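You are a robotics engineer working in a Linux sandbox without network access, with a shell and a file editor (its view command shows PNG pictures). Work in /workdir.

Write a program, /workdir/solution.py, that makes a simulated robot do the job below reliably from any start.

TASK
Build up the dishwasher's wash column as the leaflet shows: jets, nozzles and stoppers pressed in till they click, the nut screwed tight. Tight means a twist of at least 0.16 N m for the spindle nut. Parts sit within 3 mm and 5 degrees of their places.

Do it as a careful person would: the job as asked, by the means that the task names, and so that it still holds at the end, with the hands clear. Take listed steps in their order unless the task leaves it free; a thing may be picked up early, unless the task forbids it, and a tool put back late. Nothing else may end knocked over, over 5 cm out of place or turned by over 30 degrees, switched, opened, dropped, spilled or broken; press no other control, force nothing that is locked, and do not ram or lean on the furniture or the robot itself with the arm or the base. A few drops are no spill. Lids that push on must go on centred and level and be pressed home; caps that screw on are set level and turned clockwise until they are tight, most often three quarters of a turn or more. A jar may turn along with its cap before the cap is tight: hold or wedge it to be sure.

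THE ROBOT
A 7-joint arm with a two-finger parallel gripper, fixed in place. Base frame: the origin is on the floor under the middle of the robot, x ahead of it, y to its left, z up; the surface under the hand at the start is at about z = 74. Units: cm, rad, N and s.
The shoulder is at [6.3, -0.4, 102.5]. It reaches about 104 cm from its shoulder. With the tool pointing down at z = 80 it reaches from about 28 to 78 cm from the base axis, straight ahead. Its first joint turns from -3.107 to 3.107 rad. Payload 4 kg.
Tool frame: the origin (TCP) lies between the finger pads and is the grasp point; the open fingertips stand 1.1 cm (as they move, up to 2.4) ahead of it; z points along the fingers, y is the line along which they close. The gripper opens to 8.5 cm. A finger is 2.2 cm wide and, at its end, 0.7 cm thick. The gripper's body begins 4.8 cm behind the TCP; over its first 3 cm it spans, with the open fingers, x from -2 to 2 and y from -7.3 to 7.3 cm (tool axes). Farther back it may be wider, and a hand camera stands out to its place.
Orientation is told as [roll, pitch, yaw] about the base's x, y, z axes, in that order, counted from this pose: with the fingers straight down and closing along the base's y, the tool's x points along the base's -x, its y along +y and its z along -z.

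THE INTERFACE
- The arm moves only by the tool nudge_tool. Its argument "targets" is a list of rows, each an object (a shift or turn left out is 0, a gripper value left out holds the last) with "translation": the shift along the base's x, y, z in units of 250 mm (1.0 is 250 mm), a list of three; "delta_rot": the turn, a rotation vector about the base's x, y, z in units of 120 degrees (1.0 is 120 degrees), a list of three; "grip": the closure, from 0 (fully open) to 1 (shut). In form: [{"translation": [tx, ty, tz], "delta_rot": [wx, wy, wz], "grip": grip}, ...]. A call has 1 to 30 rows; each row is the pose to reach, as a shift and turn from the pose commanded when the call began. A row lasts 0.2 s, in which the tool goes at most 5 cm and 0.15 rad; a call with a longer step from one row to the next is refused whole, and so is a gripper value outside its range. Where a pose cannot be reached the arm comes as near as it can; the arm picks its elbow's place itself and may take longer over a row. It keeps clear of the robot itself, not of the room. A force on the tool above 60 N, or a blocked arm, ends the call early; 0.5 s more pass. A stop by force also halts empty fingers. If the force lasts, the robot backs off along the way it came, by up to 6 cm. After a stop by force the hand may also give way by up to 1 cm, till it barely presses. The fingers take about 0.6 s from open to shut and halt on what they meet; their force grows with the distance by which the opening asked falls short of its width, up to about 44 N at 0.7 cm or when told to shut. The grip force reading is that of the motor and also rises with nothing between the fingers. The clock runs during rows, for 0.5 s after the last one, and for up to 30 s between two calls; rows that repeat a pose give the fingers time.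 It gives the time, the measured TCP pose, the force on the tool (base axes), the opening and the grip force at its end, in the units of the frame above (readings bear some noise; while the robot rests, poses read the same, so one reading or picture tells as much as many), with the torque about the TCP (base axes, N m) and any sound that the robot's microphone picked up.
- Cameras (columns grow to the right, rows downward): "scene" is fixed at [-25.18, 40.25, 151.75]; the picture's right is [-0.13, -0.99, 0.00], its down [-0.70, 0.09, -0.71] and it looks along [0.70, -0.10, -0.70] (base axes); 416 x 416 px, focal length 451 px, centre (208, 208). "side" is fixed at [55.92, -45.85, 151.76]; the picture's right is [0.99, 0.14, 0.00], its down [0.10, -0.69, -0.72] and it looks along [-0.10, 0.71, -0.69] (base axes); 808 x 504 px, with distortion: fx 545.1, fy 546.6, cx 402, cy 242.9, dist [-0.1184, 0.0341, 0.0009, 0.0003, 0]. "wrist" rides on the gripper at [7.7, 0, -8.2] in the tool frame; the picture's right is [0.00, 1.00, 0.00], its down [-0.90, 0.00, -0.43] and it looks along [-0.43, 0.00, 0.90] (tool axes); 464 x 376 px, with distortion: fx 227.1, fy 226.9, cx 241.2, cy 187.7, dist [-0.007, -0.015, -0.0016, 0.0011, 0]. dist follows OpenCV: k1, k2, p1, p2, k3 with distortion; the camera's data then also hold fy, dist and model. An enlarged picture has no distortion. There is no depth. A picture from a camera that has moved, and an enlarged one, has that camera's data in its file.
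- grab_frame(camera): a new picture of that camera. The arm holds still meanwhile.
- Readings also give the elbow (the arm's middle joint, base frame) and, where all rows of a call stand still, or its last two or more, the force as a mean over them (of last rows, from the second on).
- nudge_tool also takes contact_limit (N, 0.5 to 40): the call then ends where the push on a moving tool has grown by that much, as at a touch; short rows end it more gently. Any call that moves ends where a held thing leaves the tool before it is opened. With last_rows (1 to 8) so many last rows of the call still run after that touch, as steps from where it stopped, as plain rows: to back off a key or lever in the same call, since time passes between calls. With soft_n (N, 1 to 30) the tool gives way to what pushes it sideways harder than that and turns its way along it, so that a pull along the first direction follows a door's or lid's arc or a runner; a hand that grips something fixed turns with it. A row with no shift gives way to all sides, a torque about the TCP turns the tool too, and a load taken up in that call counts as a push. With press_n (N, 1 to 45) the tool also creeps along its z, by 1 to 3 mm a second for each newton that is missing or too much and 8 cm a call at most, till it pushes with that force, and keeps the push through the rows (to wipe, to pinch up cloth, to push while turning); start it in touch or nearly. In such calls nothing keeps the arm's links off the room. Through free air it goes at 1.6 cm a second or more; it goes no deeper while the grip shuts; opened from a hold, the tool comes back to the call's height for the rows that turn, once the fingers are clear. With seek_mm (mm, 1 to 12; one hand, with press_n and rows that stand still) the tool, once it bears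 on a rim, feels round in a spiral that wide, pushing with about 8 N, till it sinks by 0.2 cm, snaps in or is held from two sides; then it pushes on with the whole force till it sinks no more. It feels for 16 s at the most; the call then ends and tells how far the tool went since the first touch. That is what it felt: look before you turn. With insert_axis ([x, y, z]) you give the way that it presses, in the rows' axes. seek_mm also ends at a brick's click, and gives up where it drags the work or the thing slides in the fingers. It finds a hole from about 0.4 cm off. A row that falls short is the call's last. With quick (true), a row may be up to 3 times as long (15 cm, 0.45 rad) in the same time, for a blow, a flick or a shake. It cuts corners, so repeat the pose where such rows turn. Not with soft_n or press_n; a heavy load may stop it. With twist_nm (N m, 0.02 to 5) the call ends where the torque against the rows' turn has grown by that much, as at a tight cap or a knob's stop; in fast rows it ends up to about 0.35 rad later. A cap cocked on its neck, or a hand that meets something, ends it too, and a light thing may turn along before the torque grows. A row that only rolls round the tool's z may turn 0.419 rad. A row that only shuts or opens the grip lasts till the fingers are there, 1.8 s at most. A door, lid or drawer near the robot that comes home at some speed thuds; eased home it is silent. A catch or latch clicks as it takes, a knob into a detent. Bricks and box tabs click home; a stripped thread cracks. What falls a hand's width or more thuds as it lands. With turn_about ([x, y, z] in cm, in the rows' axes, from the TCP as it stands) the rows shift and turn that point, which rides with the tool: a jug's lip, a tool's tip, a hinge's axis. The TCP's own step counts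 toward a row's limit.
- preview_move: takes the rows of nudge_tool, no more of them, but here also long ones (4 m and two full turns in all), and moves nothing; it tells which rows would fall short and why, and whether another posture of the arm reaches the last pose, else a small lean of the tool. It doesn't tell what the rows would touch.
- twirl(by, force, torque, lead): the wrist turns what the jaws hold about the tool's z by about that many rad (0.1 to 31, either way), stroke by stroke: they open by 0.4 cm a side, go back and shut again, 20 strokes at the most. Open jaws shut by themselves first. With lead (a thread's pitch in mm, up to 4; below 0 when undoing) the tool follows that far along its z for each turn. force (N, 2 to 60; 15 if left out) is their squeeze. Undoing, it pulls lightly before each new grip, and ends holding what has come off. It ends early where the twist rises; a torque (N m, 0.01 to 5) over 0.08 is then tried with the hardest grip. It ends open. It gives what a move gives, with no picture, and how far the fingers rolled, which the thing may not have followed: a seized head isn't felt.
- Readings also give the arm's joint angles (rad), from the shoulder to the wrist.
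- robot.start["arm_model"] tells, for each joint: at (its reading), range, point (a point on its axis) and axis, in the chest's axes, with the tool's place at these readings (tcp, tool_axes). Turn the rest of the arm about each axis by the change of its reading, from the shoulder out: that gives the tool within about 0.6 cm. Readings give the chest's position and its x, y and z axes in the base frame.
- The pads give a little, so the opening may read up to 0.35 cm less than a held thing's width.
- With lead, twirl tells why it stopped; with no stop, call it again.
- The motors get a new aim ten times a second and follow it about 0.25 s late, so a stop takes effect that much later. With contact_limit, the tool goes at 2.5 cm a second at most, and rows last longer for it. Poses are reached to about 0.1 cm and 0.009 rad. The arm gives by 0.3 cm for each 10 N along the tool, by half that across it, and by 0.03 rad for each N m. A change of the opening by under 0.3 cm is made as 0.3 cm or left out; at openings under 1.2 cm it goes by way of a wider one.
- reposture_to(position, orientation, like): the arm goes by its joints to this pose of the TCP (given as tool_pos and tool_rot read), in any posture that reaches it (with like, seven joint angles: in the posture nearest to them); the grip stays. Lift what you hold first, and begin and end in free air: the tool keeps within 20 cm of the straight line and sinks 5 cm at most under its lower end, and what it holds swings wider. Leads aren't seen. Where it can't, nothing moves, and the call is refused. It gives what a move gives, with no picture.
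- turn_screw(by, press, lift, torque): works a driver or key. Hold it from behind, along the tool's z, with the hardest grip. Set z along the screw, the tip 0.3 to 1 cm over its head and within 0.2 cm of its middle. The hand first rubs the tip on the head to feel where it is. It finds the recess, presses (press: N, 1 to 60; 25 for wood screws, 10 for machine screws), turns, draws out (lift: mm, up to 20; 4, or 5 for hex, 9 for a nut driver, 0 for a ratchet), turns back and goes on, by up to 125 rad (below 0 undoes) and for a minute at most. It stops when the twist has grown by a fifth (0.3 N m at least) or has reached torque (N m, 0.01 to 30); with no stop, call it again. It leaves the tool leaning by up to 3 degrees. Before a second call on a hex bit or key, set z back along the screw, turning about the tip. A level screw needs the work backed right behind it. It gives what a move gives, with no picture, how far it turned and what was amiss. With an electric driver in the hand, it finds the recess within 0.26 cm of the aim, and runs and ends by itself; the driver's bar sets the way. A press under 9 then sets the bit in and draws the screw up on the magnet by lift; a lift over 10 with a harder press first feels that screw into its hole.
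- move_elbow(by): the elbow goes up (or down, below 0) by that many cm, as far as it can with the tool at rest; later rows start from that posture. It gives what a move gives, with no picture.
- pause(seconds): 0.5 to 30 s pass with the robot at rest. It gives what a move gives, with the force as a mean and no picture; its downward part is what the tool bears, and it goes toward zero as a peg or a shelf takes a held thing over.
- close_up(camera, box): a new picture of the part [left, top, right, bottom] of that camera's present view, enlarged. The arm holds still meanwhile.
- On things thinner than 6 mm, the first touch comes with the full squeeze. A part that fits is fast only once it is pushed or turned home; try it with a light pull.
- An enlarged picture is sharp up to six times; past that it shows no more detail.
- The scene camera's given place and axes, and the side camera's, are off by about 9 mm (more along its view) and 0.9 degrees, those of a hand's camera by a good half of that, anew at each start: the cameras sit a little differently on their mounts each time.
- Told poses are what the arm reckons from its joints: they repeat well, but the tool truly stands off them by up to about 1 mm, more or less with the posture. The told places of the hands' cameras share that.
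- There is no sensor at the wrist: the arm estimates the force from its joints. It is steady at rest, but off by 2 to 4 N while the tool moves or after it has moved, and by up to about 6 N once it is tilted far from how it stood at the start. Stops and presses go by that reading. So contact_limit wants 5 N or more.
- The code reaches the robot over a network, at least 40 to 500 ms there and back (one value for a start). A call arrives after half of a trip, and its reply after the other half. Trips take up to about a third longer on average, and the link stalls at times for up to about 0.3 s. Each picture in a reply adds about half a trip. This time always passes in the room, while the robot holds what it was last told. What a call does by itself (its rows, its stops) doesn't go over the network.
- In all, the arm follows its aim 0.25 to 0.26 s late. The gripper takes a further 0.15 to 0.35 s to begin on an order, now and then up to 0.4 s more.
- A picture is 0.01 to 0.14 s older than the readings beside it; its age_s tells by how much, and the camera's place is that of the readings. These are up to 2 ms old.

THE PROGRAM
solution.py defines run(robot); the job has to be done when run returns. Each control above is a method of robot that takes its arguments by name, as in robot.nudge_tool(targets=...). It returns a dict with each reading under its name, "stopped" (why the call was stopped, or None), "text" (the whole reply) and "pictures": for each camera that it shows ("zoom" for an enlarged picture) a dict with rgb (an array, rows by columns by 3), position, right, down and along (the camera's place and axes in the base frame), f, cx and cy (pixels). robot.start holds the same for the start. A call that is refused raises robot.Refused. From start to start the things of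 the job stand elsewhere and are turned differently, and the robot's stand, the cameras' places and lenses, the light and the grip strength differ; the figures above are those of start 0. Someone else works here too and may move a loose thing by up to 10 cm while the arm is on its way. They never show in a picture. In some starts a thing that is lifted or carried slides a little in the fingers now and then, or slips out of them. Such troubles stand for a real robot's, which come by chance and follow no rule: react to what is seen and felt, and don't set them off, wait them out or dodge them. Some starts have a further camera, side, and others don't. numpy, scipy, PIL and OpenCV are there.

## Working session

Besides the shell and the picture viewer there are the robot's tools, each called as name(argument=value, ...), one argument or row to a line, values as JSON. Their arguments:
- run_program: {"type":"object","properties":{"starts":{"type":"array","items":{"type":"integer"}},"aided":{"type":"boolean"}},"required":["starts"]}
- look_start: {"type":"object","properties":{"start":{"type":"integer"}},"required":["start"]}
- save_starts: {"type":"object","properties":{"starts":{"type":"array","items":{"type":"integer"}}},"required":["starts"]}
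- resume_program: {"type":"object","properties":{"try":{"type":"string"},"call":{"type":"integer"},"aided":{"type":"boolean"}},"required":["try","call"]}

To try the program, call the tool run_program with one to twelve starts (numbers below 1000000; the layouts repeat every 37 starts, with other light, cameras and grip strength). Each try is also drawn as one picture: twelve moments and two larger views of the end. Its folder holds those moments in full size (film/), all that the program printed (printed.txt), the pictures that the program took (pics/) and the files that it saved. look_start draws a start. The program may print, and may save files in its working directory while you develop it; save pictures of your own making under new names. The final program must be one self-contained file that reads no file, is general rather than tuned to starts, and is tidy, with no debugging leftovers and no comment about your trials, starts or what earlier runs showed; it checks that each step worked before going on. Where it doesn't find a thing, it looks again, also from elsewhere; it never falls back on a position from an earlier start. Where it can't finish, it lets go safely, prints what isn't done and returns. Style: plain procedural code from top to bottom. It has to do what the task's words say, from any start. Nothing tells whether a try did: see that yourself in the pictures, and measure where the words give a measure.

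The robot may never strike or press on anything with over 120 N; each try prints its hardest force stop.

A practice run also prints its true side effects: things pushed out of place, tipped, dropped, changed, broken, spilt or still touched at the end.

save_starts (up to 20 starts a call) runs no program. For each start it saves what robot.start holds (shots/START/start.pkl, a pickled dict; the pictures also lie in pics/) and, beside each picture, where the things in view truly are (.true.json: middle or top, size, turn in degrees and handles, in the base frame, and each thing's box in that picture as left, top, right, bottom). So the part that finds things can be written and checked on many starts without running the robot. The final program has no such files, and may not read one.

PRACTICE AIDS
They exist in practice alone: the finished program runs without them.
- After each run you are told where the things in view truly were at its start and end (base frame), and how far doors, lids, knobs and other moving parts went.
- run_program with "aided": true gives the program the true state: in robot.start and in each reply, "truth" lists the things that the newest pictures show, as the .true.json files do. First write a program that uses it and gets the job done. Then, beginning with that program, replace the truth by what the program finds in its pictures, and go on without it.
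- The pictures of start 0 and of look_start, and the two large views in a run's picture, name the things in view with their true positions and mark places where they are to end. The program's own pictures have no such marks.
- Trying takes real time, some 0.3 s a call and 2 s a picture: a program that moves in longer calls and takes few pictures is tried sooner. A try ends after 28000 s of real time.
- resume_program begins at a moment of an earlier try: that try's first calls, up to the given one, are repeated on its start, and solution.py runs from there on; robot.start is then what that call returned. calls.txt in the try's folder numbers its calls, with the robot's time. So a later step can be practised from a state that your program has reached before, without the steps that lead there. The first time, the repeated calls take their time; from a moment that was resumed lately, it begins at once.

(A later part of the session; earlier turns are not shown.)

```bash
cd /workdir/dev; cat i_survey.py; cat z_exp.py p8.py bx.sh t36.py t37.py t35.py pv.py ed.py
```

```text
# ---------------------------------------------------------------- surveying the table

def put_camera(eye, heading, lean):
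    rot = attitude(heading, lean)
    travel(eye - rot @ CAMERA, rot, FULL_WIDTH)


def straighten_arm():
    """Takes the hand high over the table, and the arm into the posture with the elbow up."""
    move(np.r_[state['pos'][:2], max(state['pos'][2], state['table'] + 36)])
    angle = azimuth(state['pos'])
    pos, heading = polar(50, angle, state['table'] + 38), angle + np.sign(state['reply']['joint angles'][6]) * np.pi / 2
    try:
        act('reposture_to', position=pos.tolist(), orientation=[0.0, 0.0, float(wrap(heading + np.pi))], like=posture(pos, attitude(heading)).tolist())
    except Setback:
        act('move_elbow', by=20)


def survey(middle, spread, radius=58.0):
    """Pictures of the table from an arc high over it."""
    angles, side = middle + np.linspace(spread, -spread, round(spread / 0.13) + 1), np.copysign(1, state['reply']['joint angles'][6])
    views = []
    for angle in angles if azimuth(state['pos']) > middle else angles[::-1]:
        put_camera(polar(radius, angle, state['table'] + 45), angle + side * np.pi / 2, 0.25)
        views += [picture_of(polar(reach, angle + side * 3.3 / reach, state['table']), 44) for reach in (42, 78)]
    return views


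def stereo_views(angle):
    """Three pictures of the far side of the table, taken a little apart."""
    put_camera(polar(56, angle, state['table'] + 45), angle, 0.75)
    pos, rot = state['aim']
    views = []
    for offset in ([0, 0, 0], [0, 3.5, 0], [3.2, 0, 1.5]):
        expect(move(pos + rot @ offset))
        views.append(picture_of(state['pos'] + state['rot'] @ [-10, 0, 30], np.inf))
    return views


def feel_block(column):
    """The height of the column's block, felt with the fingertips near one of its corners."""
    high, corner = state['aim'][0][2], column['pos'] + column['rot'] @ [7.5, -4.5, 0]
    heading = min(bearing(corner - column['pos']) + np.pi / 4 * np.array([1, 3, 5, 7]), key=lambda a: abs(wrap(a - azimuth(corner))))
    travel(np.r_[corner[:2], high], attitude(heading), 0)
    shift((corner[2] + tip_reach(0) + 3 - high) * UP)
    heights = [column['pos'][2] + 3]
    for _ in range(4):
        shift((column['pos'][2] - 3 + tip_reach(0) - state['pos'][2]) * UP, step=0.15, contact_limit=5)
        heights.append(state['pos'][2] - tip_reach(0))
        shift(0.6 * UP)
        if abs(heights[-1] - heights[-2]) < 0.06:
            break
    shift((high - state['pos'][2]) * UP)
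    return heights[-1]


def calibrate(column, views):
    """Finds the error of the hand camera's mount and the column's exact pose. Returns whether that worked."""
    pad_views, column_views = [], [view for view in views if in_picture(view, project(view, column['pos']))]
    for turn in (-2.2, -0.75, 0.75, 2.2):
        put_camera(column['pos'] + 30 * UP + 4.7 * flat(azimuth(column['pos']) + turn), azimuth(column['pos']) + turn, 0.0)
        column_views.append(picture_of(column['pos'], 30))
        if abs(turn) > 1:
            pad_views += [(picture_of(state['pos'] + state['rot'] @ [0.5, side * 4.55, 1.0], 6), side) for side in (-1, 1)]
    found, share = solve_camera(pad_views, column_views, np.r_[column['pos'][:2], feel_block(column)], bearing(column['rot'][:, 0]))
    if share > 0.5:
        state['camera error'], state['table'] = found[:6], found[8] - BLOCK[2]
        column.update(pos=found[6:9], rot=turned(found[9] * UP))
    return share > 0.5


def map_clutter(points):
    """Notes the height of the large things on the table that are no part of the job."""
    room, table = state['room'], state['table']
    state['clutter'] = np.full(room['size'], table, np.float32)
    known = value_at(room, room_map(state['things'], 1.2), points)
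    points = points[(points[:, 2] > table + 1.8) & (known < np.maximum(points[:, 2] - 5, table + 0.1))]
    _, voxels, counts = np.unique(np.floor(points / 1.2), axis=0, return_inverse=True, return_counts=True)
    points = points[counts[voxels.ravel()] >= 8]
    x, y = np.clip(cells_of(room, points) + 0.5, 0, room['size'][0] - 1).astype(int).T
    heights = state['clutter'].copy()
    np.maximum.at(heights, (y, x), np.where(points[:, 2] > table + 22, table + 34, points[:, 2] + 0.5))
    heights = cv2.morphologyEx(heights, cv2.MORPH_CLOSE, disc(room, 2.0))
    _, labels, sizes, _ = cv2.connectedComponentsWithStats(np.uint8(heights > table + 1))
    area = sizes[labels, cv2.CC_STAT_AREA] * room['cell'] ** 2
    state['clutter'], state['bulky'] = np.where(area < 30, np.float32(table), heights), np.where(area < 120, np.float32(table), heights)


def find_tray(views, kind):
    """The tray of this kind, or None. The rests for its arm lie on the side away from the column."""
    centre, trials = state['column']['pos'], [(None, None, 0.0)]
    edges = np.vstack([outline(kind, None), rectangle(*TRAY_SIZE, 0)])
    for _, place, yaw in spot(views, window(centre, 64, 0.4), edges, state['table'] + 1.2, np.radians(np.arange(0, 360, 2)), 0.3, 8)[:4]:
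        if not any(thing['kind'] in TRAY and apart(thing['pos'], place) < 20 for thing in state['things']):
            yaw += 0 if (place - centre) @ flat(yaw + np.pi / 2) * TRAY[kind]['rests'] > 0 else np.pi
            trials.append(fit(views, kind, np.r_[place[:2], state['table'] + TRAY_FLOOR], turned(yaw * UP), [0.5, 0.5, 0.01, 1e-4, 1e-4, 0.03], (7, 5, 3, 2)))
    pos, rot, share = max(trials, key=lambda trial: trial[2])
    return dict(kind=kind, pos=pos, rot=rot) if share > 0.4 else None


def candidates(views, kind, fallen=False):
    """Places and yaws at which the survey's pictures may show a thing of this kind, best first."""
    table, centre = state['table'], state['column']['pos']
    if kind in ARM:
        edges = outline(kind, None)
        finds = spot(views, window(centre, 64, 0.3), edges[edges[:, 2] == 0], table + 1.0 + ARM[kind]['depth'], np.radians(np.arange(0, 180, 2)), 0.3, 3)
        return [(place, yaw) for _, place, yaw in finds]
    grid, radius, top = window(centre, 64, 0.2), max(r for r, _ in PROFILE[kind]), max(z for _, z in PROFILE[kind])
    if kind in COLOURED:
        level = table + (3.0 if kind == 'bung' and not fallen else 1.1)
        colour = fused(views, grid, level, lambda view: colour_mask(view['smooth'], kind))[..., 0]
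        score = cv2.GaussianBlur(colour, (0, 0), 2) - 1.5 * cv2.blur(colour, (41, 41))
        return [(place, 0.0) for place, _ in peaks(score, grid, level, 0.12, 0.8)]
    if fallen:
        finds = spot(views, grid, rectangle(top, 2 * radius, 0, 0.1), table + 0.3 + radius, np.radians(np.arange(0, 180, 10)))
        return [(place, yaw) for _, place, yaw in finds]
    finds = spot(views, grid, np.vstack([circle(0, 0, 0, r, int(40 * r)) for r, z in PROFILE[kind] if z == top]), table + 0.3 + top)
    return [(place - top / 2 * UP, 0.0) for _, place, _ in finds]


def explained(kind, place):
    """Whether a known thing stands at the place and could have been taken for one of this kind."""
    if value_at(state['room'], state['bulky'], place) > state['table'] + 5:
        return True
    for thing in state['things']:
        local = (place - thing['pos']) @ thing['rot']
        if thing['kind'] in (*TRAY, 'spindle'):
            alike = False
        elif thing['kind'] in ARM:
            alike = kind not in COLOURED and abs(local[0]) < 16 and abs(local[1]) < 1.3 and (kind not in ARM or not thing.get('mounted'))
        elif thing['kind'] == 'column':
            alike = kind not in COLOURED and local[2] < 0.3 and min(apart(local, well) for well in [(0, 0, 0), (*BUNG_WELL, 0), *[(*xy, 0) for xy in CUP_WELLS]]) < 1.5
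        else:
            alike = (kind not in ARM and apart(place, centre_of(thing)) < 0.4 + max(r for r, _ in PROFILE[thing['kind']])
                     and (kind not in COLOURED or kind == thing['kind'] or (kind, thing['kind']) == ('nozzle', 'bush')))
        if alike:
            return True
    return False


def look_at(point, span, across=None):
    """A close picture of a point, as nearly from above as the arm and the room allow, or well across the view given."""
    heights, sights = room_map(state['things'], 2.0), room_map(state['things'], 0.0)
    now, now_rot = state['aim']
    options = []
    for distance in (max(21, 1.5 * span), max(29, 1.5 * span + 8)):
        for heading in azimuth(point) + np.arange(-6, 7) * 0.4:
            for lean, slant in ((0, 0), (0, -0.55), (0.3, 0), (0.55, 0.05), (0.55, 0.55), (0.85, 0.35), (0.85, 0.85)):
                rot, sight = attitude(heading, lean), attitude(heading, slant)[:, 2]
                pos = point - distance * sight - rot @ CAMERA
                if strain(pos, rot) > 0.8 or headroom(state['room'], heights, np.vstack(underside(FULL_WIDTH, lean)) @ rot.T + pos) < 2:
                    continue
                angle = slant if across is None else np.arccos(np.clip(sight @ unit(point - across['pos']), -1, 1)) - 0.6
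                hidden = headroom(state['room'], sights, point - np.outer(np.arange(4, distance, 0.4), sight)) < 0
                turn = abs(wrap(heading - azimuth(pos)) - wrap(heading_of(now_rot) - azimuth(now))) + abs(lean - lean_of(now_rot))
                options.append((4 * abs(angle) + abs(slant) + 2 * hidden + strain(pos, rot) + 0.2 * turn + 0.05 * distance, pos, rot))
    if not options:
        return None
    travel(*min(options, key=lambda option: option[0])[1:], None if state['held'] else FULL_WIDTH)
    return picture_of(point, span)


def gap_under(part):
    """How far a part seems to float over the table, tray, column or arm under it."""
    grid = window(part['pos'], 5, 0.05)
    under = cv2.erode(height_map(grid, [thing for thing in state['things'] if thing['kind'] not in PROFILE]), disc(grid, 0.2))
    gaps = [headroom(grid, under, placed(circle(0, 0, z, r), part['pos'], part['rot'])[:, :3]) for r, z in PROFILE[part['kind']] if r > 0]
    return min([gap for gap in gaps if gap > -0.35], default=np.inf)


def rested(part):
    """The part, set down on what lies under it. Pictures tell its height less well than that does."""
    gap = gap_under(part)
    return dict(part, pos=part['pos'] - (gap if gap < 0.45 else 0) * UP)


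def right_shade(part, view):
    """Whether a part is as light or dark as it should be; that tells the rings, the bush and the nut apart."""
    if part['kind'] not in TWO_SIDED:
        return True
    radius, height = np.mean(PROFILE[part['kind']], 0)
    core = placed(circle(0, 0, height, radius), part['pos'], part['rot'])[:, :3]
    colour = np.median(sample(view['smooth'], project(view, core)[None])[0], 0)
    light, brass = colour[0] / np.percentile(view['smooth'][..., 0], 60), colour_mask(colour, 'bush') > 0.3
    return {'bush': brass, 'ring': light > 0.95 and not brass, 'nut': light < 1.05 and not brass}[part['kind']]


def examine(kind, place, yaw, views):
    """The thing of this kind at the place, seen closely, or None if there is none."""
    pos, rot = place, turned(yaw * UP)
    close = [look_at(place, 20 if kind in ARM else 9)]
    close += [look_at(place, 20 if kind in ARM else 9, close[0])] if close[0] else []
    close = [view for view in close if view]
    if not close:
        return None
    if kind in ARM:
        trials = [fit(close + views, kind, pos, rot @ turned([0, pitch, 0]), [0.5, 0.5, 0.5, 0.02, 0.05, 0.05], (9, 7, 5, 3, 2)) for pitch in (-0.08, 0, 0.08)]
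        pos, rot, share = max(trials, key=lambda trial: trial[2])
        return dict(kind=kind, pos=pos, rot=rot) if share > 0.3 else None
    part, share = identify(close, kind, place, 1.8)
    if kind in TWO_SIDED and part['rot'][2, 2] < 0:
        part.update(pos=part['pos'] + 2 * middle_of(kind) * part['rot'][:, 2], rot=part['rot'] * [1, -1, -1])
    if share < (0.5 if gap_under(part) < 0.45 else 0.7) or explained(kind, centre_of(part)) or not right_shade(part, close[0]):
        return None
    return rested(part)


def missing(kind):
    return COUNT[kind] - sum(thing['kind'] == kind for thing in state['things'])


def find_in(views, kind, fallen=False, tries=3):
    """Adds what is missing of a kind to the known things, as far as the survey's pictures lead to it."""
    for place, yaw in candidates(views, kind, fallen) if missing(kind) else []:
        if missing(kind) and tries and not explained(kind, place):
            thing = examine(kind, place, yaw, views)
            state['things'] += [thing] if thing else []
            tries -= not thing


# ---- experiment scaffolding
import pickle, traceback, time
LOG, OUT = [], []
np.set_printoptions(precision=2, suppress=True, linewidth=250)
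def say(*a):
    OUT.append('%5.0f %3d ' % (state['reply']['t'], state['calls']) + ' '.join('%.2f' % x if isinstance(x, (float, np.floating)) else str(x) for x in a))
def brief(tag, r=None):
    r = r or state['reply']
    say(tag, 'p', r['tool_pos'], 'F', r['force'], 'w', r['width'], r['grip_force'], 'stop', (r['stopped'] or '')[:50], r.get('heard', ''))
def keep(tag, v):
    d = {k: x for k, x in v.items() if k not in ('smooth', 'rgb') and not isinstance(k, tuple)}
    d.update(tag=tag, p=state['pos'], R=state['rot'], width=state['width'], jpg=cv2.imencode('.jpg', v['rgb'], [1, 95])[1], held=state['held'], n=len(LOG))
    LOG.append(d)
    return v
def snapshot():
    return pickle.loads(pickle.dumps({k: v for k, v in state.items() if not isinstance(k, tuple) and k not in ('robot', 'reply', 'clutter', 'bulky')}))
def fixed_shot(tag, point, span, cam='scene'):
    aim = state['aim']
    if cam not in state: state[cam] = act('grab_frame', camera=cam)['pictures'][cam]
    c = state[cam]
    q = np.array(point, float) - c['position']
    z = q @ c['along']
    u = np.array([c['cx'] + c['f'] * (q @ c['right']) / z, c['cy'] + c['f'] * (q @ c['down']) / z])
    size = np.array(c['rgb'].shape[1::-1], float)
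    half = size / 2 * max(span * c['f'] / z / size[0], 1 / 6)
    u = np.clip(u, half, size - half)
    r = act('close_up', camera=cam, box=np.r_[u - half, u + half].tolist())
    state['aim'] = aim
    return keep(tag, r['pictures']['zoom'])
def wrap_call(name, before=None, after=None):
    f = globals()[name]
    def g(*a, **k):
        old = state['tag0'] = state.get('tag'); state['tag'] = name if name not in ('act', 'picture_of', 'fit', 'travel', 'look_at', 'picture_of_held') else old
        try:
            if before: before(*a, **k)
            r = f(*a, **k)
            if after: after(r, *a, **k)
            return r
        except Setback as e:
            if not hasattr(e, 'told'): e.told = 1; say('!! SETBACK in', name, str(e)[:150], state['pos'], 'w', state['width'], state['reply']['joint angles'], '#%d' % len(LOG))
            raise
        finally:
            state['tag'] = old
    globals()[name] = g
deg = lambda a: '%.0f' % np.degrees(a)
def _act(r, name, **k):
    state['calls'] += 1
    if state['calls'] > state.get('limit', 9999): state['limit'] = 99999; raise KeyError('too many calls')
    j3 = r.get('joint angles', [0] * 7)[2]
    if name == 'reposture_to' or 'joint angles' in r and (r['joint angles'][5] < 0.3 or abs(r['joint angles'][1]) > 1.85 or abs(j3) > 1.6): say('      joints', name, state.get('tag'), r['joint angles'], r['tool_pos'], 'lean', deg(lean_of(state['rot'])), 'from %.2f' % state.get('j3', 0))
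    state['j3'] = j3
    if name == 'twirl': brief('  twirl', r); say('     ', r['text'][r['text'].rfind(']]') + 2:][:40].replace('\n', ' | '))
    elif 'seek_mm' in k: say('   seek', r['text'][r['text'].rfind(']]') + 2:][:200].replace('\n', ' | '), r['tool_pos'])
    elif name == 'nudge_tool' and (r['stopped'] or r.get('heard')) and state['tag'] not in ('touch_down', 'park'): brief('   .%s %s' % (state['tag'], k.get('contact_limit', '')), r)
def _fit(r, views, kind, pos, rot, *a, **k):
    if state['tag'] == 'sight_held': LOG[-1].setdefault('fits', []).append((kind, r[0], r[1])); state['shares'] = state.get('shares', [])[-2:] + [round(float(r[2]), 2)]
    elif state['tag'] in ('refit_loose', 'sits'):
        say('    fit', state['tag'], kind, 'share', float(r[2]), 'd', r[0] - pos, 'turn', np.degrees(turn_between(rot, r[1])).round(0), '#%d' % (len(LOG) - 1))
        LOG[-1].setdefault('fits', []).append((kind, r[0], r[1]))
    elif 'jpg' in LOG[-1]: LOG[-1]['last'] = (kind, r[0], r[1])
def _arm(r, arm, view, yaws):
    say('    arm', arm['kind'], 'share', float(r[2]), 'd', r[0] - arm['pos'], 'dyaw %.2f' % np.degrees(wrap(bearing(r[1][:, 0]) - bearing(arm['rot'][:, 0]))), 'off %.2f' % np.degrees(wrap(2 * (bearing(r[1][:, 0]) - proper_yaw(arm['kind']))) / 2), '#%d' % (len(LOG) - 1))
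    LOG[-1]['fits'] = [(arm['kind'], r[0], r[1])]
def _plan(r, kind):
    g, arm, yaw = r
    if g: say('  plan', kind, 'seat' if g['for_seat'] else 'PARK', centre_of(g['part']), 'tilt', deg(np.arccos(g['part']['rot'][2, 2])), 'lean', deg(lean_of(g['rot'])), deg(lean_of(g['way']['rot'])), 'head', deg(wrap(heading_of(g['rot']) - azimuth(g['pos']))), 'w', g['held']['width'], g['opening'], 'cost', g['cost'], g['way']['cost'], 'short', g['way'].get('short', ''), 'SWING %s' % deg(wrap(yaw - bearing(arm['rot'][:, 0]))) if arm else '')
def _mount(kind):
    state['limit'] = min(state['calls'] + 260, 1500); say('MOUNT', kind); LOG.append(dict(tag='state', kind=kind, call=state['calls'], state=snapshot()))
def _ident(t, views, kind, centre, reach):
    say('  identify', kind, centre, 'share', float(t[1]), t[0] and centre_of(t[0]), t[0] and t[0]['rot'][:, 2], '#%d' % (len(LOG) - 1))
    LOG[-1]['ask'] = (kind, centre)
    if t[0]: LOG[-1]['fits'] = [(kind, t[0]['pos'], t[0]['rot'])]
def instrument():
    wrap_call('act', after=_act)
    wrap_call('picture_of', after=lambda v, *a: keep(state['tag'], v))
    wrap_call('fit', after=_fit); wrap_call('refit_arm', after=_arm); wrap_call('plan', after=_plan); wrap_call('mount', before=_mount); wrap_call('identify', after=_ident)
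    wrap_call('touch_down', after=lambda r, *a: say('   rise', float(r)))
    wrap_call('take', after=lambda r, g: say('   taken w', state['width'], 'held', state['held']['pos'], 'lean', deg(upright_lean(state['held'])), state.get('shares'), '#%d' % (len(LOG) - 1)))
    wrap_call('sight_held', after=lambda r: say('    held d', centre_of(in_fingers(r[0])) - centre_of(state['as seen'] or state['held']), 'y %.2f' % ((r[0]['pos'] - state['pos']) @ state['rot'][:, 1]), deg(upright_lean(in_fingers(r[0])) - upright_lean(state['as seen'] or state['held'])), state['shares'][-2:], '#%d' % (len(LOG) - 1)))
    wrap_call('bear_on', after=lambda r, s, o: say('    bear', float(r), state['pos'], state['reply']['force']))
    for n in ('feel_in', 'slide_in'): wrap_call(n, before=lambda w: say('  seat', w['seat']['spot'], 'lean', deg(lean_of(w['rot'])), 'head', deg(wrap(heading_of(w['rot']) - azimuth(w['seat']['pos']))), 'short', float(w['short'])),
              after=lambda r, w: say('   fed', 'NO' if r is None else 'h %.2f sag %.2f' % (state['pos'][2] - r[2], sag(w['seat'])), state['heard']))
    wrap_call('press', before=lambda: state.update(p0=state['pos']), after=lambda r: say('   press', r, state['pos'] - state['p0'], state['reply']['force']))
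    wrap_call('way_to', after=lambda r, *a: r[1] > 1.05 and say('      PATH strain', float(r[1]), state['tag0']))
    wrap_call('sits', after=lambda r, *a: say('   sits', r))
    wrap_call('tighten', after=lambda r, *a: say('   tight', r))
    wrap_call('calibrate', after=lambda r, c, v: say('cal', r, state['camera error'], c['pos']))
    for n in ('search', 'swing', 'park', 'press_with_fingertips', 'align_arms', 'regain'): wrap_call(n, before=lambda *a, n=n: say('  >', n))
    for n in ('refit_loose', 'sight_hole', 'sight_arms', 'survey', 'stereo_views', 'examine', 'travel', 'put_on_seat'): wrap_call(n)
def begin(robot):
    state['calls'] = 0
    prepare(robot)
def run(robot):
    try:
        begin(robot); instrument()
        experiment(robot)
        say('DONE')
    except Exception as e:
        say('ENDED', repr(e) if isinstance(e, (Unfinished, Setback)) else traceback.format_exc()); print(OUT[-1][-400:])
    try: fixed_shot('end', state['column']['pos'] + 5 * UP, 40)
    except Exception: pass
    LOG.append(dict(tag='state', kind='end', state=snapshot(), clutter=state['clutter']))
    for d in LOG:
        if d['tag'] in ('stereo_views',): d.pop('jpg', None)
    pickle.dump(LOG, open('log.pkl', 'wb'))
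    open('out.txt', 'w').write('\n'.join(OUT) + '\n')
def restore(robot, folder, call):
    L = pickle.load(open('/workdir/runs/%s/log.pkl' % folder, 'rb'))
    S = [d for d in L if d['tag'] == 'state']
    state.update([d for d in S if d.get('call') == call][0]['state']); state['clutter'] = state['bulky'] = S[-1]['clutter']
    LOG.append(dict(tag='none'))
    aim = state['aim']; act('pause', seconds=0.5); state['aim'] = aim
def verbose():
    def after(r, path, width=None, **k):
        say('      go', state['tag'], len(path), path[-1][0], k, '->', r['tool_pos'], r['force'], r['ft_torque'], 'w', r['width'], (r['stopped'] or '')[:200], r.get('heard', ''))
    f = globals()['follow']
    def g(path, width=None, **k):
        r = f(path, width, **k); after(r, path, width, **k); return r
    globals()['follow'] = g
def experiment(robot):
    build()
#!/bin/bash
cd /workdir; cat dev/[a-y]_*.py dev/z_exp.py dev/$1 > solution.py; python3 -c "import ast;ast.parse(open('solution.py').read())"
from lib import *
import pickle,sys,lib,time
class R: start=pickle.load(open(glob.glob('/workdir/shots/*/start.pkl')[0],'rb'))
state['robot']=R
p,r=tool_pose([2.627, 0.656, 1.744, 1.963, -2.955, -0.775, 1.979]); print(p,np.degrees(lean_of(r)))
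g=posture(polar(50,0.5,112),attitude(2.0)); p,r=tool_pose(g); print(p,polar(50,0.5,112),heading_of(r),lean_of(r))
rng=np.random.default_rng(0)
for f in sys.argv[1:]:
    L=load(f)
    for i,d in enumerate(L):
        if d['tag']!='sight_arm' or 'fits' not in d: continue
        nxt=[e for e in L[i:] if e['tag']=='state'][0]
        state.update(pickle.loads(pickle.dumps(nxt['state']))); state['held']=d['held']; old_view(d)
        kind,pos,rot=d['fits'][0]
        for a in mounted('wash arm')+mounted('rinse arm'): turn_arm_model(a,bearing(a['rot'][:,0])+rng.uniform(-1,1))
        lib.look_at=lambda *a: sm(d)
        t=time.time()
        try: sight_arms()
        except Setback as e: print(f,d['n'],e); continue
        e=np.degrees(turn_to(mounted(kind)[0],bearing(rot[:,0])))
        if abs(e)>0.15: print(f,d['n'],kind,'diff %.2f'%e,'t %.1f'%(time.time()-t),[round(np.degrees(turn_to(a,proper_yaw(a['kind']))),1) for a in mounted('wash arm')+mounted('rinse arm')],flush=True)
from lib import *
import pickle,sys
L=load(sys.argv[1]); S=[d for d in L if d['tag']=='state']
state.update(S[-1]['state']); state['clutter']=state['bulky']=S[-1]['clutter']
kind=sys.argv[2]
for p in loose(kind): print(centre_of(p),p['rot'][:,2],len(grips(p,True)),len(grips(p,False)),p.get('parked'),len(p.get('tried',[])))
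ims=[]
for p in loose(kind):
    g=window(centre_of(p),10,0.05); h=height_map(g,state['things'])
    ims.append(cv2.applyColorMap(np.uint8(np.clip((h-74)*40,0,255)),cv2.COLORMAP_TURBO)[::-1,:,::-1])
    for d in L:
        if d.get('ask') and d['ask'][0]==kind and apart(d['ask'][1],p['pos'])<2: ims.append(d['rgb'])
ims.append(L[-2]['rgb'])
mont(ims,3)
from lib import *
import pickle,sys
def old_strain(pos, rot):
    joints = posture(pos, rot)
    if joints is None:
        return 9.0
    elbow, twist, bend, roll = np.abs(joints[3:])
    return max(0, (0.8 - elbow) / 0.45, (elbow - 2.1) / 0.35, (twist - 1.6) / 0.6, (0.7 - bend) / 0.4, (bend - 1.6) / 0.35, (roll - 2.2) / 0.65)
new_strain=strain
import lib
for f in sys.argv[1:]:
    L=pickle.load(open('/workdir/runs/%s/log.pkl'%f,'rb'))
    S=[d for d in L if d['tag']=='state']
    for d in S[:-1]:
        if d['kind'] not in PLUGS: continue
        out=[]
        for st in (old_strain,new_strain):
            lib.strain=st
            state.update(pickle.loads(pickle.dumps(d['state']))); state['clutter']=state['bulky']=S[-1]['clutter']
            g,arm,yaw=plan(d['kind'])
            out.append('none' if not g else '%s lean %.0f/%.0f head %.0f cost %.2f %.2f %s'%('seat' if g['for_seat'] else 'PARK',np.degrees(lean_of(g['rot'])),np.degrees(lean_of(g['way']['rot'])),np.degrees(wrap(heading_of(g['way']['rot'])-azimuth(g['way'].get('seat',g['way'])['pos']))),g['cost'],g['way']['cost'],'SWING' if arm else ''))
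        if out[0]!=out[1]: print(f,d['call'],d['kind'],' | '.join(out),flush=True)
# pv.py RUN idx cols scale : pictures with the fitted outlines
import sys; sys.path.insert(0,'/workdir/dev')
from lib import *
L=load(sys.argv[1]); byn={d['n']:d for d in L if 'n' in d}
a=sys.argv[2]
idx=eval(a) if a[0]=='[' or a.startswith('range') else [n for n,d in byn.items() if any(x in str(d['tag']) for x in a.split(','))]
ims=[]
for n in idx:
    v=byn[n]; im=v['rgb'].copy()
    if len(sys.argv)<6:
      for (kind,pos,rot),col in zip(v.get('fits',[]),[(0,255,0),(255,0,255),(0,255,255),(255,255,0)]*9):
        e=seen_edges(v,kind,pos,rot) if 'hand' in v else outline(kind,None)
        if len(e): im=draw(v,placed(e,pos,rot),1,im,col)
    ims.append(im)
mont(ims,int(sys.argv[3]),labels=[f"{n} {byn[n]['tag']}" for n in idx],scale=float(sys.argv[4]))
def sub(f,a,b):
    s=open(f).read(); assert s.count(a)==1,(f,a,s.count(a)); open(f,'w').write(s.replace(a,b))
def cut(f,start,end,new):
    s=open(f).read(); i=s.index(start); j=s.index(end,i+1) if end else len(s); open(f,'w').write(s[:i]+new+s[j:])
```

```bash
cd /workdir/dev; cat lib.py; ls ../runs | tail -14; grep -n "dyaw" ../runs/031_start38/out.txt | head -60
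```

```text
import glob
for f in sorted(glob.glob('/workdir/dev/[a-y]_*.py')): exec(compile(open(f).read(),f,'exec'))
from mont import mont, load, sm
from vis0 import truth, grid
np.set_printoptions(precision=3,suppress=True,linewidth=170)
def old_view(d):
    state.update(pos=d['p'],rot=d['R'],width=d['width']); return d
def draw(v,m,s=2,im=None,col=(255,0,255)):
    if im is None: im=cv2.resize(v['rgb'],None,fx=s,fy=s,interpolation=cv2.INTER_CUBIC)
    for u in project(v,m[:,:3]):
        if np.abs(u).max()<5000: cv2.circle(im,tuple(int(round(x)) for x in ((u+0.5)*s-0.5)*16),14,col,-1,cv2.LINE_AA,4)
    return im
029_start8
030_start8
031_start15
031_start16
031_start17
031_start18
031_start19
031_start38
031_start39
031_start41
031_start44
031_start46
031_start47
031_start8
87:  431 295     arm wash arm share 0.75 d [-0.    0.03 -0.  ] dyaw 0.35 off 0.35 #105
96:  446 307     arm wash arm share 0.83 d [-0.04  0.01  0.01] dyaw -0.11 off 0.24 #110
111:  485 336     arm wash arm share 0.72 d [-0.02 -0.04 -0.  ] dyaw -0.21 off 0.03 #115
146:  612 428     arm wash arm share 0.89 d [ 0.04  0.06 -0.  ] dyaw 0.06 off 0.09 #127
164:  668 465     arm wash arm share 0.85 d [ 0.    0.04 -0.  ] dyaw 0.33 off 0.42 #132
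165:  687 477     arm wash arm share 0.87 d [ 0.01  0.03 -0.  ] dyaw -179.93 off -29.83 #133
174:  714 496     arm wash arm share 1.00 d [ 0. -0. -0.] dyaw -0.07 off -29.91 #137
179:  729 507     arm wash arm share 0.97 d [-0.05 -0.02 -0.  ] dyaw 1.99 off -27.92 #139
184:  739 515     arm wash arm share 1.00 d [-0.04 -0.01  0.  ] dyaw 1.49 off -26.43 #141
207:  819 568     arm wash arm share 0.35 d [-0.  0. -0.] dyaw 0.01 off -26.41 #149
208:  822 571     arm wash arm share 0.81 d [ 0.   -0.05 -0.  ] dyaw -179.88 off -26.31 #150
213:  837 578     arm wash arm share 0.45 d [-0.   -0.01 -0.  ] dyaw -0.44 off -26.75 #152
214:  840 581     arm wash arm share 0.80 d [-0.   -0.05 -0.  ] dyaw 0.12 off -26.19 #153
219:  846 586     arm wash arm share 0.40 d [ 0.01  0.   -0.  ] dyaw -0.55 off -26.74 #155
220:  849 589     arm wash arm share 0.79 d [ 0.   -0.04 -0.  ] dyaw 0.02 off -26.16 #156
233:  892 621     arm wash arm share 0.46 d [ 0.01 -0.   -0.  ] dyaw -0.64 off -26.81 #162
234:  896 624     arm wash arm share 0.79 d [-0.01 -0.05 -0.  ] dyaw -0.01 off -26.18 #163
239:  901 629     arm wash arm share 0.49 d [0.01 0.   0.  ] dyaw -0.58 off -26.76 #165
240:  904 632     arm wash arm share 0.79 d [-0.01 -0.02 -0.  ] dyaw 0.02 off -26.16 #166
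245:  911 637     arm wash arm share 0.45 d [-0. -0.  0.] dyaw -0.56 off -26.72 #168
246:  915 640     arm wash arm share 0.77 d [ 0.01 -0.02  0.  ] dyaw -0.07 off -26.23 #169
259:  960 673     arm wash arm share 0.35 d [-0. -0.  0.] dyaw 0.56 off -25.67 #175
260:  964 676     arm wash arm share 0.79 d [-0.02 -0.04 -0.  ] dyaw 0.02 off -26.21 #176
265:  970 681     arm wash arm share 0.37 d [ 0.   -0.01 -0.  ] dyaw -0.79 off -27.00 #178
266:  973 684     arm wash arm share 0.79 d [-0.03 -0.02 -0.  ] dyaw 0.03 off -26.18 #179
271:  979 689     arm wash arm share 0.41 d [ 0.01 -0.   -0.  ] dyaw -0.55 off -26.73 #181
272:  982 692     arm wash arm share 0.78 d [ 0.01 -0.08 -0.01] dyaw -0.01 off -26.19 #182
285: 1023 722     arm wash arm share 0.37 d [ 0. -0.  0.] dyaw -0.53 off -26.72 #188
286: 1028 726     arm wash arm share 0.80 d [-0.01 -0.03 -0.  ] dyaw -0.08 off -26.27 #189
291: 1033 731     arm wash arm share 0.39 d [ 0.01  0.   -0.  ] dyaw -0.41 off -26.68 #191
292: 1037 734     arm wash arm share 0.80 d [ 0.01 -0.06  0.  ] dyaw -0.04 off -26.31 #192
297: 1042 739     arm wash arm share 0.35 d [ 0.  0. -0.] dyaw -0.17 off -26.48 #194
298: 1046 742     arm wash arm share 0.79 d [-0.01 -0.04 -0.  ] dyaw 0.01 off -26.30 #195
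311: 1083 770     arm wash arm share 0.40 d [ 0.01  0.   -0.  ] dyaw -0.43 off -26.73 #201
312: 1088 774     arm wash arm share 0.80 d [-0.   -0.05 -0.  ] dyaw 0.10 off -26.20 #202
317: 1096 780     arm wash arm share 0.43 d [ 0. -0. -0.] dyaw -0.60 off -26.79 #204
318: 1100 783     arm wash arm share 0.78 d [-0.   -0.05 -0.  ] dyaw -0.01 off -26.21 #205
```

```bash
cd /workdir/dev; grep -c "PATH strain" ../runs/031*/out.txt; grep -h "joints " ../runs/031*/out.txt | head -20; grep -h "SETBACK" ../runs/031*/out.txt | cut -c1-110 | awk '{$1="";$2="";print}' | cut -d'[' -f1 | sort | uniq -c | sort -rn
```

```text
../runs/031_start15/out.txt:2
../runs/031_start16/out.txt:0
../runs/031_start17/out.txt:0
../runs/031_start18/out.txt:1
../runs/031_start19/out.txt:0
../runs/031_start38/out.txt:0
../runs/031_start39/out.txt:2
../runs/031_start41/out.txt:0
../runs/031_start44/out.txt:0
../runs/031_start46/out.txt:0
../runs/031_start47/out.txt:0
../runs/031_start8/out.txt:0
    8   4       joints reposture_to None [-0.14, 0.457, 0.033, 1.026, -0.012, 1.658, -1.56] [55.35, -7.85, 112.0] lean 0 from 1.41
    5   4       joints reposture_to None [0.44, 0.461, 0.007, 1.023, -0.003, 1.66, 1.576] [51.23, 21.26, 111.94] lean 0 from -0.68
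  984 640       joints reposture_to regain [0.127, 0.456, 0.003, 1.031, -0.002, 1.651, 1.576] [55.55, 6.43, 111.94] lean 0 from 0.14
    5   4       joints reposture_to None [-0.71, 0.463, -0.012, 1.019, 0.005, 1.662, -1.569] [44.26, -32.18, 111.98] lean -0 from 0.36
    5   4       joints reposture_to None [-0.234, 0.463, 0.031, 1.019, -0.016, 1.663, -1.56] [54.5, -12.27, 112.01] lean -0 from 0.34
    6   4       joints reposture_to None [0.346, 0.459, -0.037, 1.025, 0.014, 1.655, 1.566] [52.68, 17.99, 112.03] lean 0 from -0.88
    5   4       joints reposture_to None [0.298, 0.463, -0.026, 1.018, 0.012, 1.663, 1.56] [53.54, 15.47, 112.05] lean -0 from -1.14
  629 472       joints nudge_tool take [1.215, 0.592, -0.136, 2.267, 0.257, 0.291, 1.716] [13.94, 31.21, 76.51] lean -0 from -0.14
  630 473       joints nudge_tool take [1.215, 0.592, -0.134, 2.269, 0.258, 0.29, 1.716] [13.9, 31.16, 76.46] lean -0 from -0.14
     24   !! SETBACK in sight_hole the wash arm has turned 
     12   !! SETBACK in take the nozzle has moved 
      7   !! SETBACK in take the jet has moved 
      2   !! SETBACK in touch_down a finger met something 
      1   !! SETBACK in travel the arm fell short 
      1   !! SETBACK in travel stopped in row 4: the held thing left the tool; the commanded pose is now the m
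      1   !! SETBACK in touch_down stopped in row 6: the force on the tool changed by as much as was asked; th
      1   !! SETBACK in take the jet is not where it was 
      1   !! SETBACK in take the cup is not where it was 
      1   !! SETBACK in take the bush is not where it was 
      1   !! SETBACK in slide_in the nozzle has slid in the fingers 
      1   !! SETBACK in slide_in the jet has slid in the fingers 
      1   !! SETBACK in feel_in the rinse arm has slid in the fingers 
```

```bash
cd /workdir/dev; sed -n 150,215p ../runs/031_start38/out.txt | cut -c1-200; grep -n "dyaw" ../runs/031_start41/out.txt | head -20; python3 pv.py 031_start38 "[132,133,149,150,152,153]" 3 1.0
```

```text
  622 435    fed h -0.21 sag 0.50 
  624 437    .press  p [52.08, 28.17, 82.23] F [-4.7, -2.4, 14.1] w 1.59 27.00 stop  snap
  624 437    press True [-0.02 -0.06 -0.37] [-4.7, -2.4, 14.1]
  628 440 MOUNT jet
  628 440   > search
  628 440   plan jet PARK [30.11 57.43 74.81] tilt 90 lean -15 -10 head -116 w 1.89 3.29 cost 0.71 0.42 short  
  634 443     fit refit_loose jet share 0.79 d [0.   0.04 0.06] turn [0. 0. 0.] #129
  641 447    rise 0.03
  644 450    taken w 1.80 held [ 0.75 -0.2   1.68] lean -105 [0.88, 0.95, 0.95] #129
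  644 450   > park
  664 463   identify jet [39.23 40.79 75.38] share 0.91 [39.12 40.8  75.36] [0.99 0.11 0.  ] #131
  664 463   > search
  664 463   plan jet seat [39.12 40.8  75.21] tilt 90 lean -5 85 head -44 w 1.60 3.00 cost 0.84 0.53 short 0 SWING -30
  664 463   > swing
  668 465     arm wash arm share 0.85 d [ 0.    0.04 -0.  ] dyaw 0.33 off 0.42 #132
  687 477     arm wash arm share 0.87 d [ 0.01  0.03 -0.  ] dyaw -179.93 off -29.83 #133
  687 477   > search
  687 477   plan jet seat [39.12 40.8  75.21] tilt 90 lean -5 85 head -44 w 1.60 3.00 cost 0.84 0.53 short 0 
  692 480     fit refit_loose jet share 0.92 d [ 0.   -0.03  0.05] turn [-0.  0. -0.] #134
  701 486    rise 0.04
  703 489     held d [ 0.07  0.   -0.23] y -0.01 0 [0.73, 0.86] #135
  704 490    taken w 1.59 held [-1.3   0.    1.81] lean 85 [0.95, 0.73, 0.86] #135
  704 490   seat [5.2 0.  0. ] lean 85 head 90 short 0.00
  714 495     held d [-0.02  0.    0.02] y -0.00 -0 [0.94, 0.94] #136
  714 496     arm wash arm share 1.00 d [ 0. -0. -0.] dyaw -0.07 off -29.91 #137
  723 501    .slide_in 6 p [52.33, 19.29, 83.32] F [1.1, -1.6, 0.2] w 1.56 26.70 stop stopped in row 8: the force on the tool changed by 
  724 502     bear 83.32 [52.32 19.37 83.31] [0.7, -2.0, 3.6]
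  726 503     bear 83.25 [53.05 19.69 83.24] [3.0, 0.2, 6.4]
  729 506     held d [-0.02  0.    0.02] y -0.00 -0 [0.93, 0.93] #138
  729 507     arm wash arm share 0.97 d [-0.05 -0.02 -0.  ] dyaw 1.99 off -27.92 #139
  732 509    .slide_in 6 p [52.19, 19.34, 83.31] F [-0.7, -1.5, -0.7] w 1.56 26.70 stop stopped in row 8: the force on the tool changed by 
  733 510     bear 83.32 [52.18 19.42 83.31] [-1.7, -2.2, 4.3]
  736 511     bear 83.24 [52.95 19.8  83.23] [1.9, 0.0, 7.3]
  739 514     held d [-0.01  0.    0.02] y -0.00 0 [0.95, 0.95] #140
  739 515     arm wash arm share 1.00 d [-0.04 -0.01  0.  ] dyaw 1.49 off -26.43 #141
  742 517    .slide_in 6 p [52.1, 19.59, 83.3] F [0.2, -1.7, -0.3] w 1.59 26.90 stop stopped in row 8: the force on the tool changed by 
  743 518     bear 83.30 [52.1  19.65 83.29] [-0.5, -2.3, 4.5]
  746 519     bear 82.80 [52.59 19.93 82.8 ] [0.4, -1.4, -0.3]
  746 519    fed h -0.05 sag 0.26 
  751 524    .press  p [52.6, 19.83, 82.41] F [-3.0, -4.7, 33.3] w 1.59 26.90 stop  snap
  751 524    press True [ 0.   -0.02 -0.38] [-3.0, -4.7, 33.3]
  756 527 MOUNT jet
  756 527   > search
  756 527   plan jet PARK [21.37 32.19 75.21] tilt 89 lean -15 -10 head -8 w 1.97 2.77 cost 1.63 0.30 short  
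  766 532     fit refit_loose jet share 0.88 d [ 0.1  -0.25  0.02] turn [ 0. -0. -1.] #143
  771 535    rise -0.06
  774 538    taken w 1.92 held [0.3  0.26 2.07] lean -104 [0.93, 0.95, 0.95] #143
  774 538   > park
  791 550   identify jet [39.21 40.74 75.32] share 0.91 [38.91 40.63 75.36] [-0.03  1.    0.01] #145
  791 550   > search
  791 550   plan jet seat [38.91 40.63 75.21] tilt 89 lean -5 84 head 40 w 1.60 3.00 cost 0.90 0.32 short 0 
  797 553     fit refit_loose jet share 0.90 d [-0.04 -0.01  0.05] turn [-0. -0. -0.] #146
  802 556    rise 0.05
  806 560     held d [ 0.09  0.   -0.1 ] y -0.01 0 [0.9, 0.9] #147
  807 561    taken w 1.56 held [-1.29  0.    1.83] lean 85 [0.95, 0.9, 0.9] #147
  807 561   seat [10.  0.  0.] lean 85 head -81 short 0.00
  819 567     held d [-0.03  0.    0.03] y -0.01 0 [0.95, 0.95] #148
  819 568     arm wash arm share 0.35 d [-0.  0. -0.] dyaw 0.01 off -26.41 #149
  822 571     arm wash arm share 0.81 d [ 0.   -0.05 -0.  ] dyaw -179.88 off -26.31 #150
  822 571 !! SETBACK in sight_hole the wash arm has turned [ 39.19  26.7  104.01] w 1.56 [1.131, 0.463, -0.105, 1.635, 0.801, 1.522, -2.243] #151
  822 571   > regain
  824 572   seat [-5.2  0.   0. ] lean 85 head 89 short 0.00
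  837 577     held d [-0.01  0.    0.01] y -0.01 0 [0.96, 0.96] #151
  837 578     arm wash arm share 0.45 d [-0.   -0.01 -0.  ] dyaw -0.44 off -26.75 #152
  840 581     arm wash arm share 0.80 d [-0.   -0.05 -0.  ] dyaw 0.12 off -26.19 #153
  840 581 !! SETBACK in sight_hole the wash arm has turned [ 47.96   7.69 104.01] w 1.56 [-0.496, 0.475, -0.213, 1.63, -0.698, 1.435, 2.157] #154
91:  481 288     arm wash arm share 0.93 d [-0.03 -0.09 -0.01] dyaw -0.36 off -0.36 #99
100:  502 302     arm wash arm share 0.69 d [ 0.01 -0.03  0.01] dyaw 0.57 off 0.21 #104
116:  550 331     arm wash arm share 0.81 d [-0.02 -0.05  0.01] dyaw -0.46 off -0.25 #109
127:  577 347     arm wash arm share 0.87 d [-0.03  0.03 -0.  ] dyaw 0.12 off -0.13 #111
128:  592 356     arm wash arm share 0.90 d [-0.12 -0.05 -0.01] dyaw 0.70 off -29.56 #112
137:  623 376     arm wash arm share 0.93 d [-0.    0.02  0.  ] dyaw 1.23 off -28.32 #116
148:  646 389     arm wash arm share 0.90 d [-0.06  0.1  -0.01] dyaw -0.77 off -29.09 #118
149:  668 399     arm wash arm share 0.91 d [ 0.03  0.04 -0.  ] dyaw 179.67 off -58.65 #119
158:  699 419     arm wash arm share 0.93 d [ 0.01  0.02 -0.  ] dyaw 1.64 off -57.00 #123
165:  726 437     arm wash arm share 0.86 d [-0.04  0.04 -0.01] dyaw 179.69 off -57.31 #124
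166:  730 440     arm wash arm share 0.74 d [-0.07  0.07  0.02] dyaw -0.03 off -57.34 #125
192:  824 509     arm wash arm share 0.40 d [-0. -0.  0.] dyaw -4.85 off -62.18 #146
193:  828 512     arm wash arm share 0.86 d [-0.05  0.06 -0.01] dyaw 0.07 off -57.27 #147
198:  834 517     arm wash arm share 0.36 d [-0.01  0.   -0.  ] dyaw 1.00 off -56.27 #149
199:  838 520     arm wash arm share 0.86 d [-0.07  0.07 -0.01] dyaw 0.01 off -57.26 #150
204:  844 525     arm wash arm share 0.34 d [-0.    0.01 -0.  ] dyaw 1.00 off -56.26 #152
205:  848 528     arm wash arm share 0.85 d [-0.04  0.06 -0.01] dyaw 0.00 off -57.25 #153
218:  889 556     arm wash arm share 0.32 d [-0.01  0.   -0.  ] dyaw 0.93 off -56.32 #159
219:  894 559     arm wash arm share 0.86 d [-0.04  0.05 -0.01] dyaw -0.05 off -57.31 #160
224:  900 564     arm wash arm share 0.42 d [-0.   -0.01  0.  ] dyaw -5.21 off -62.52 #162
```

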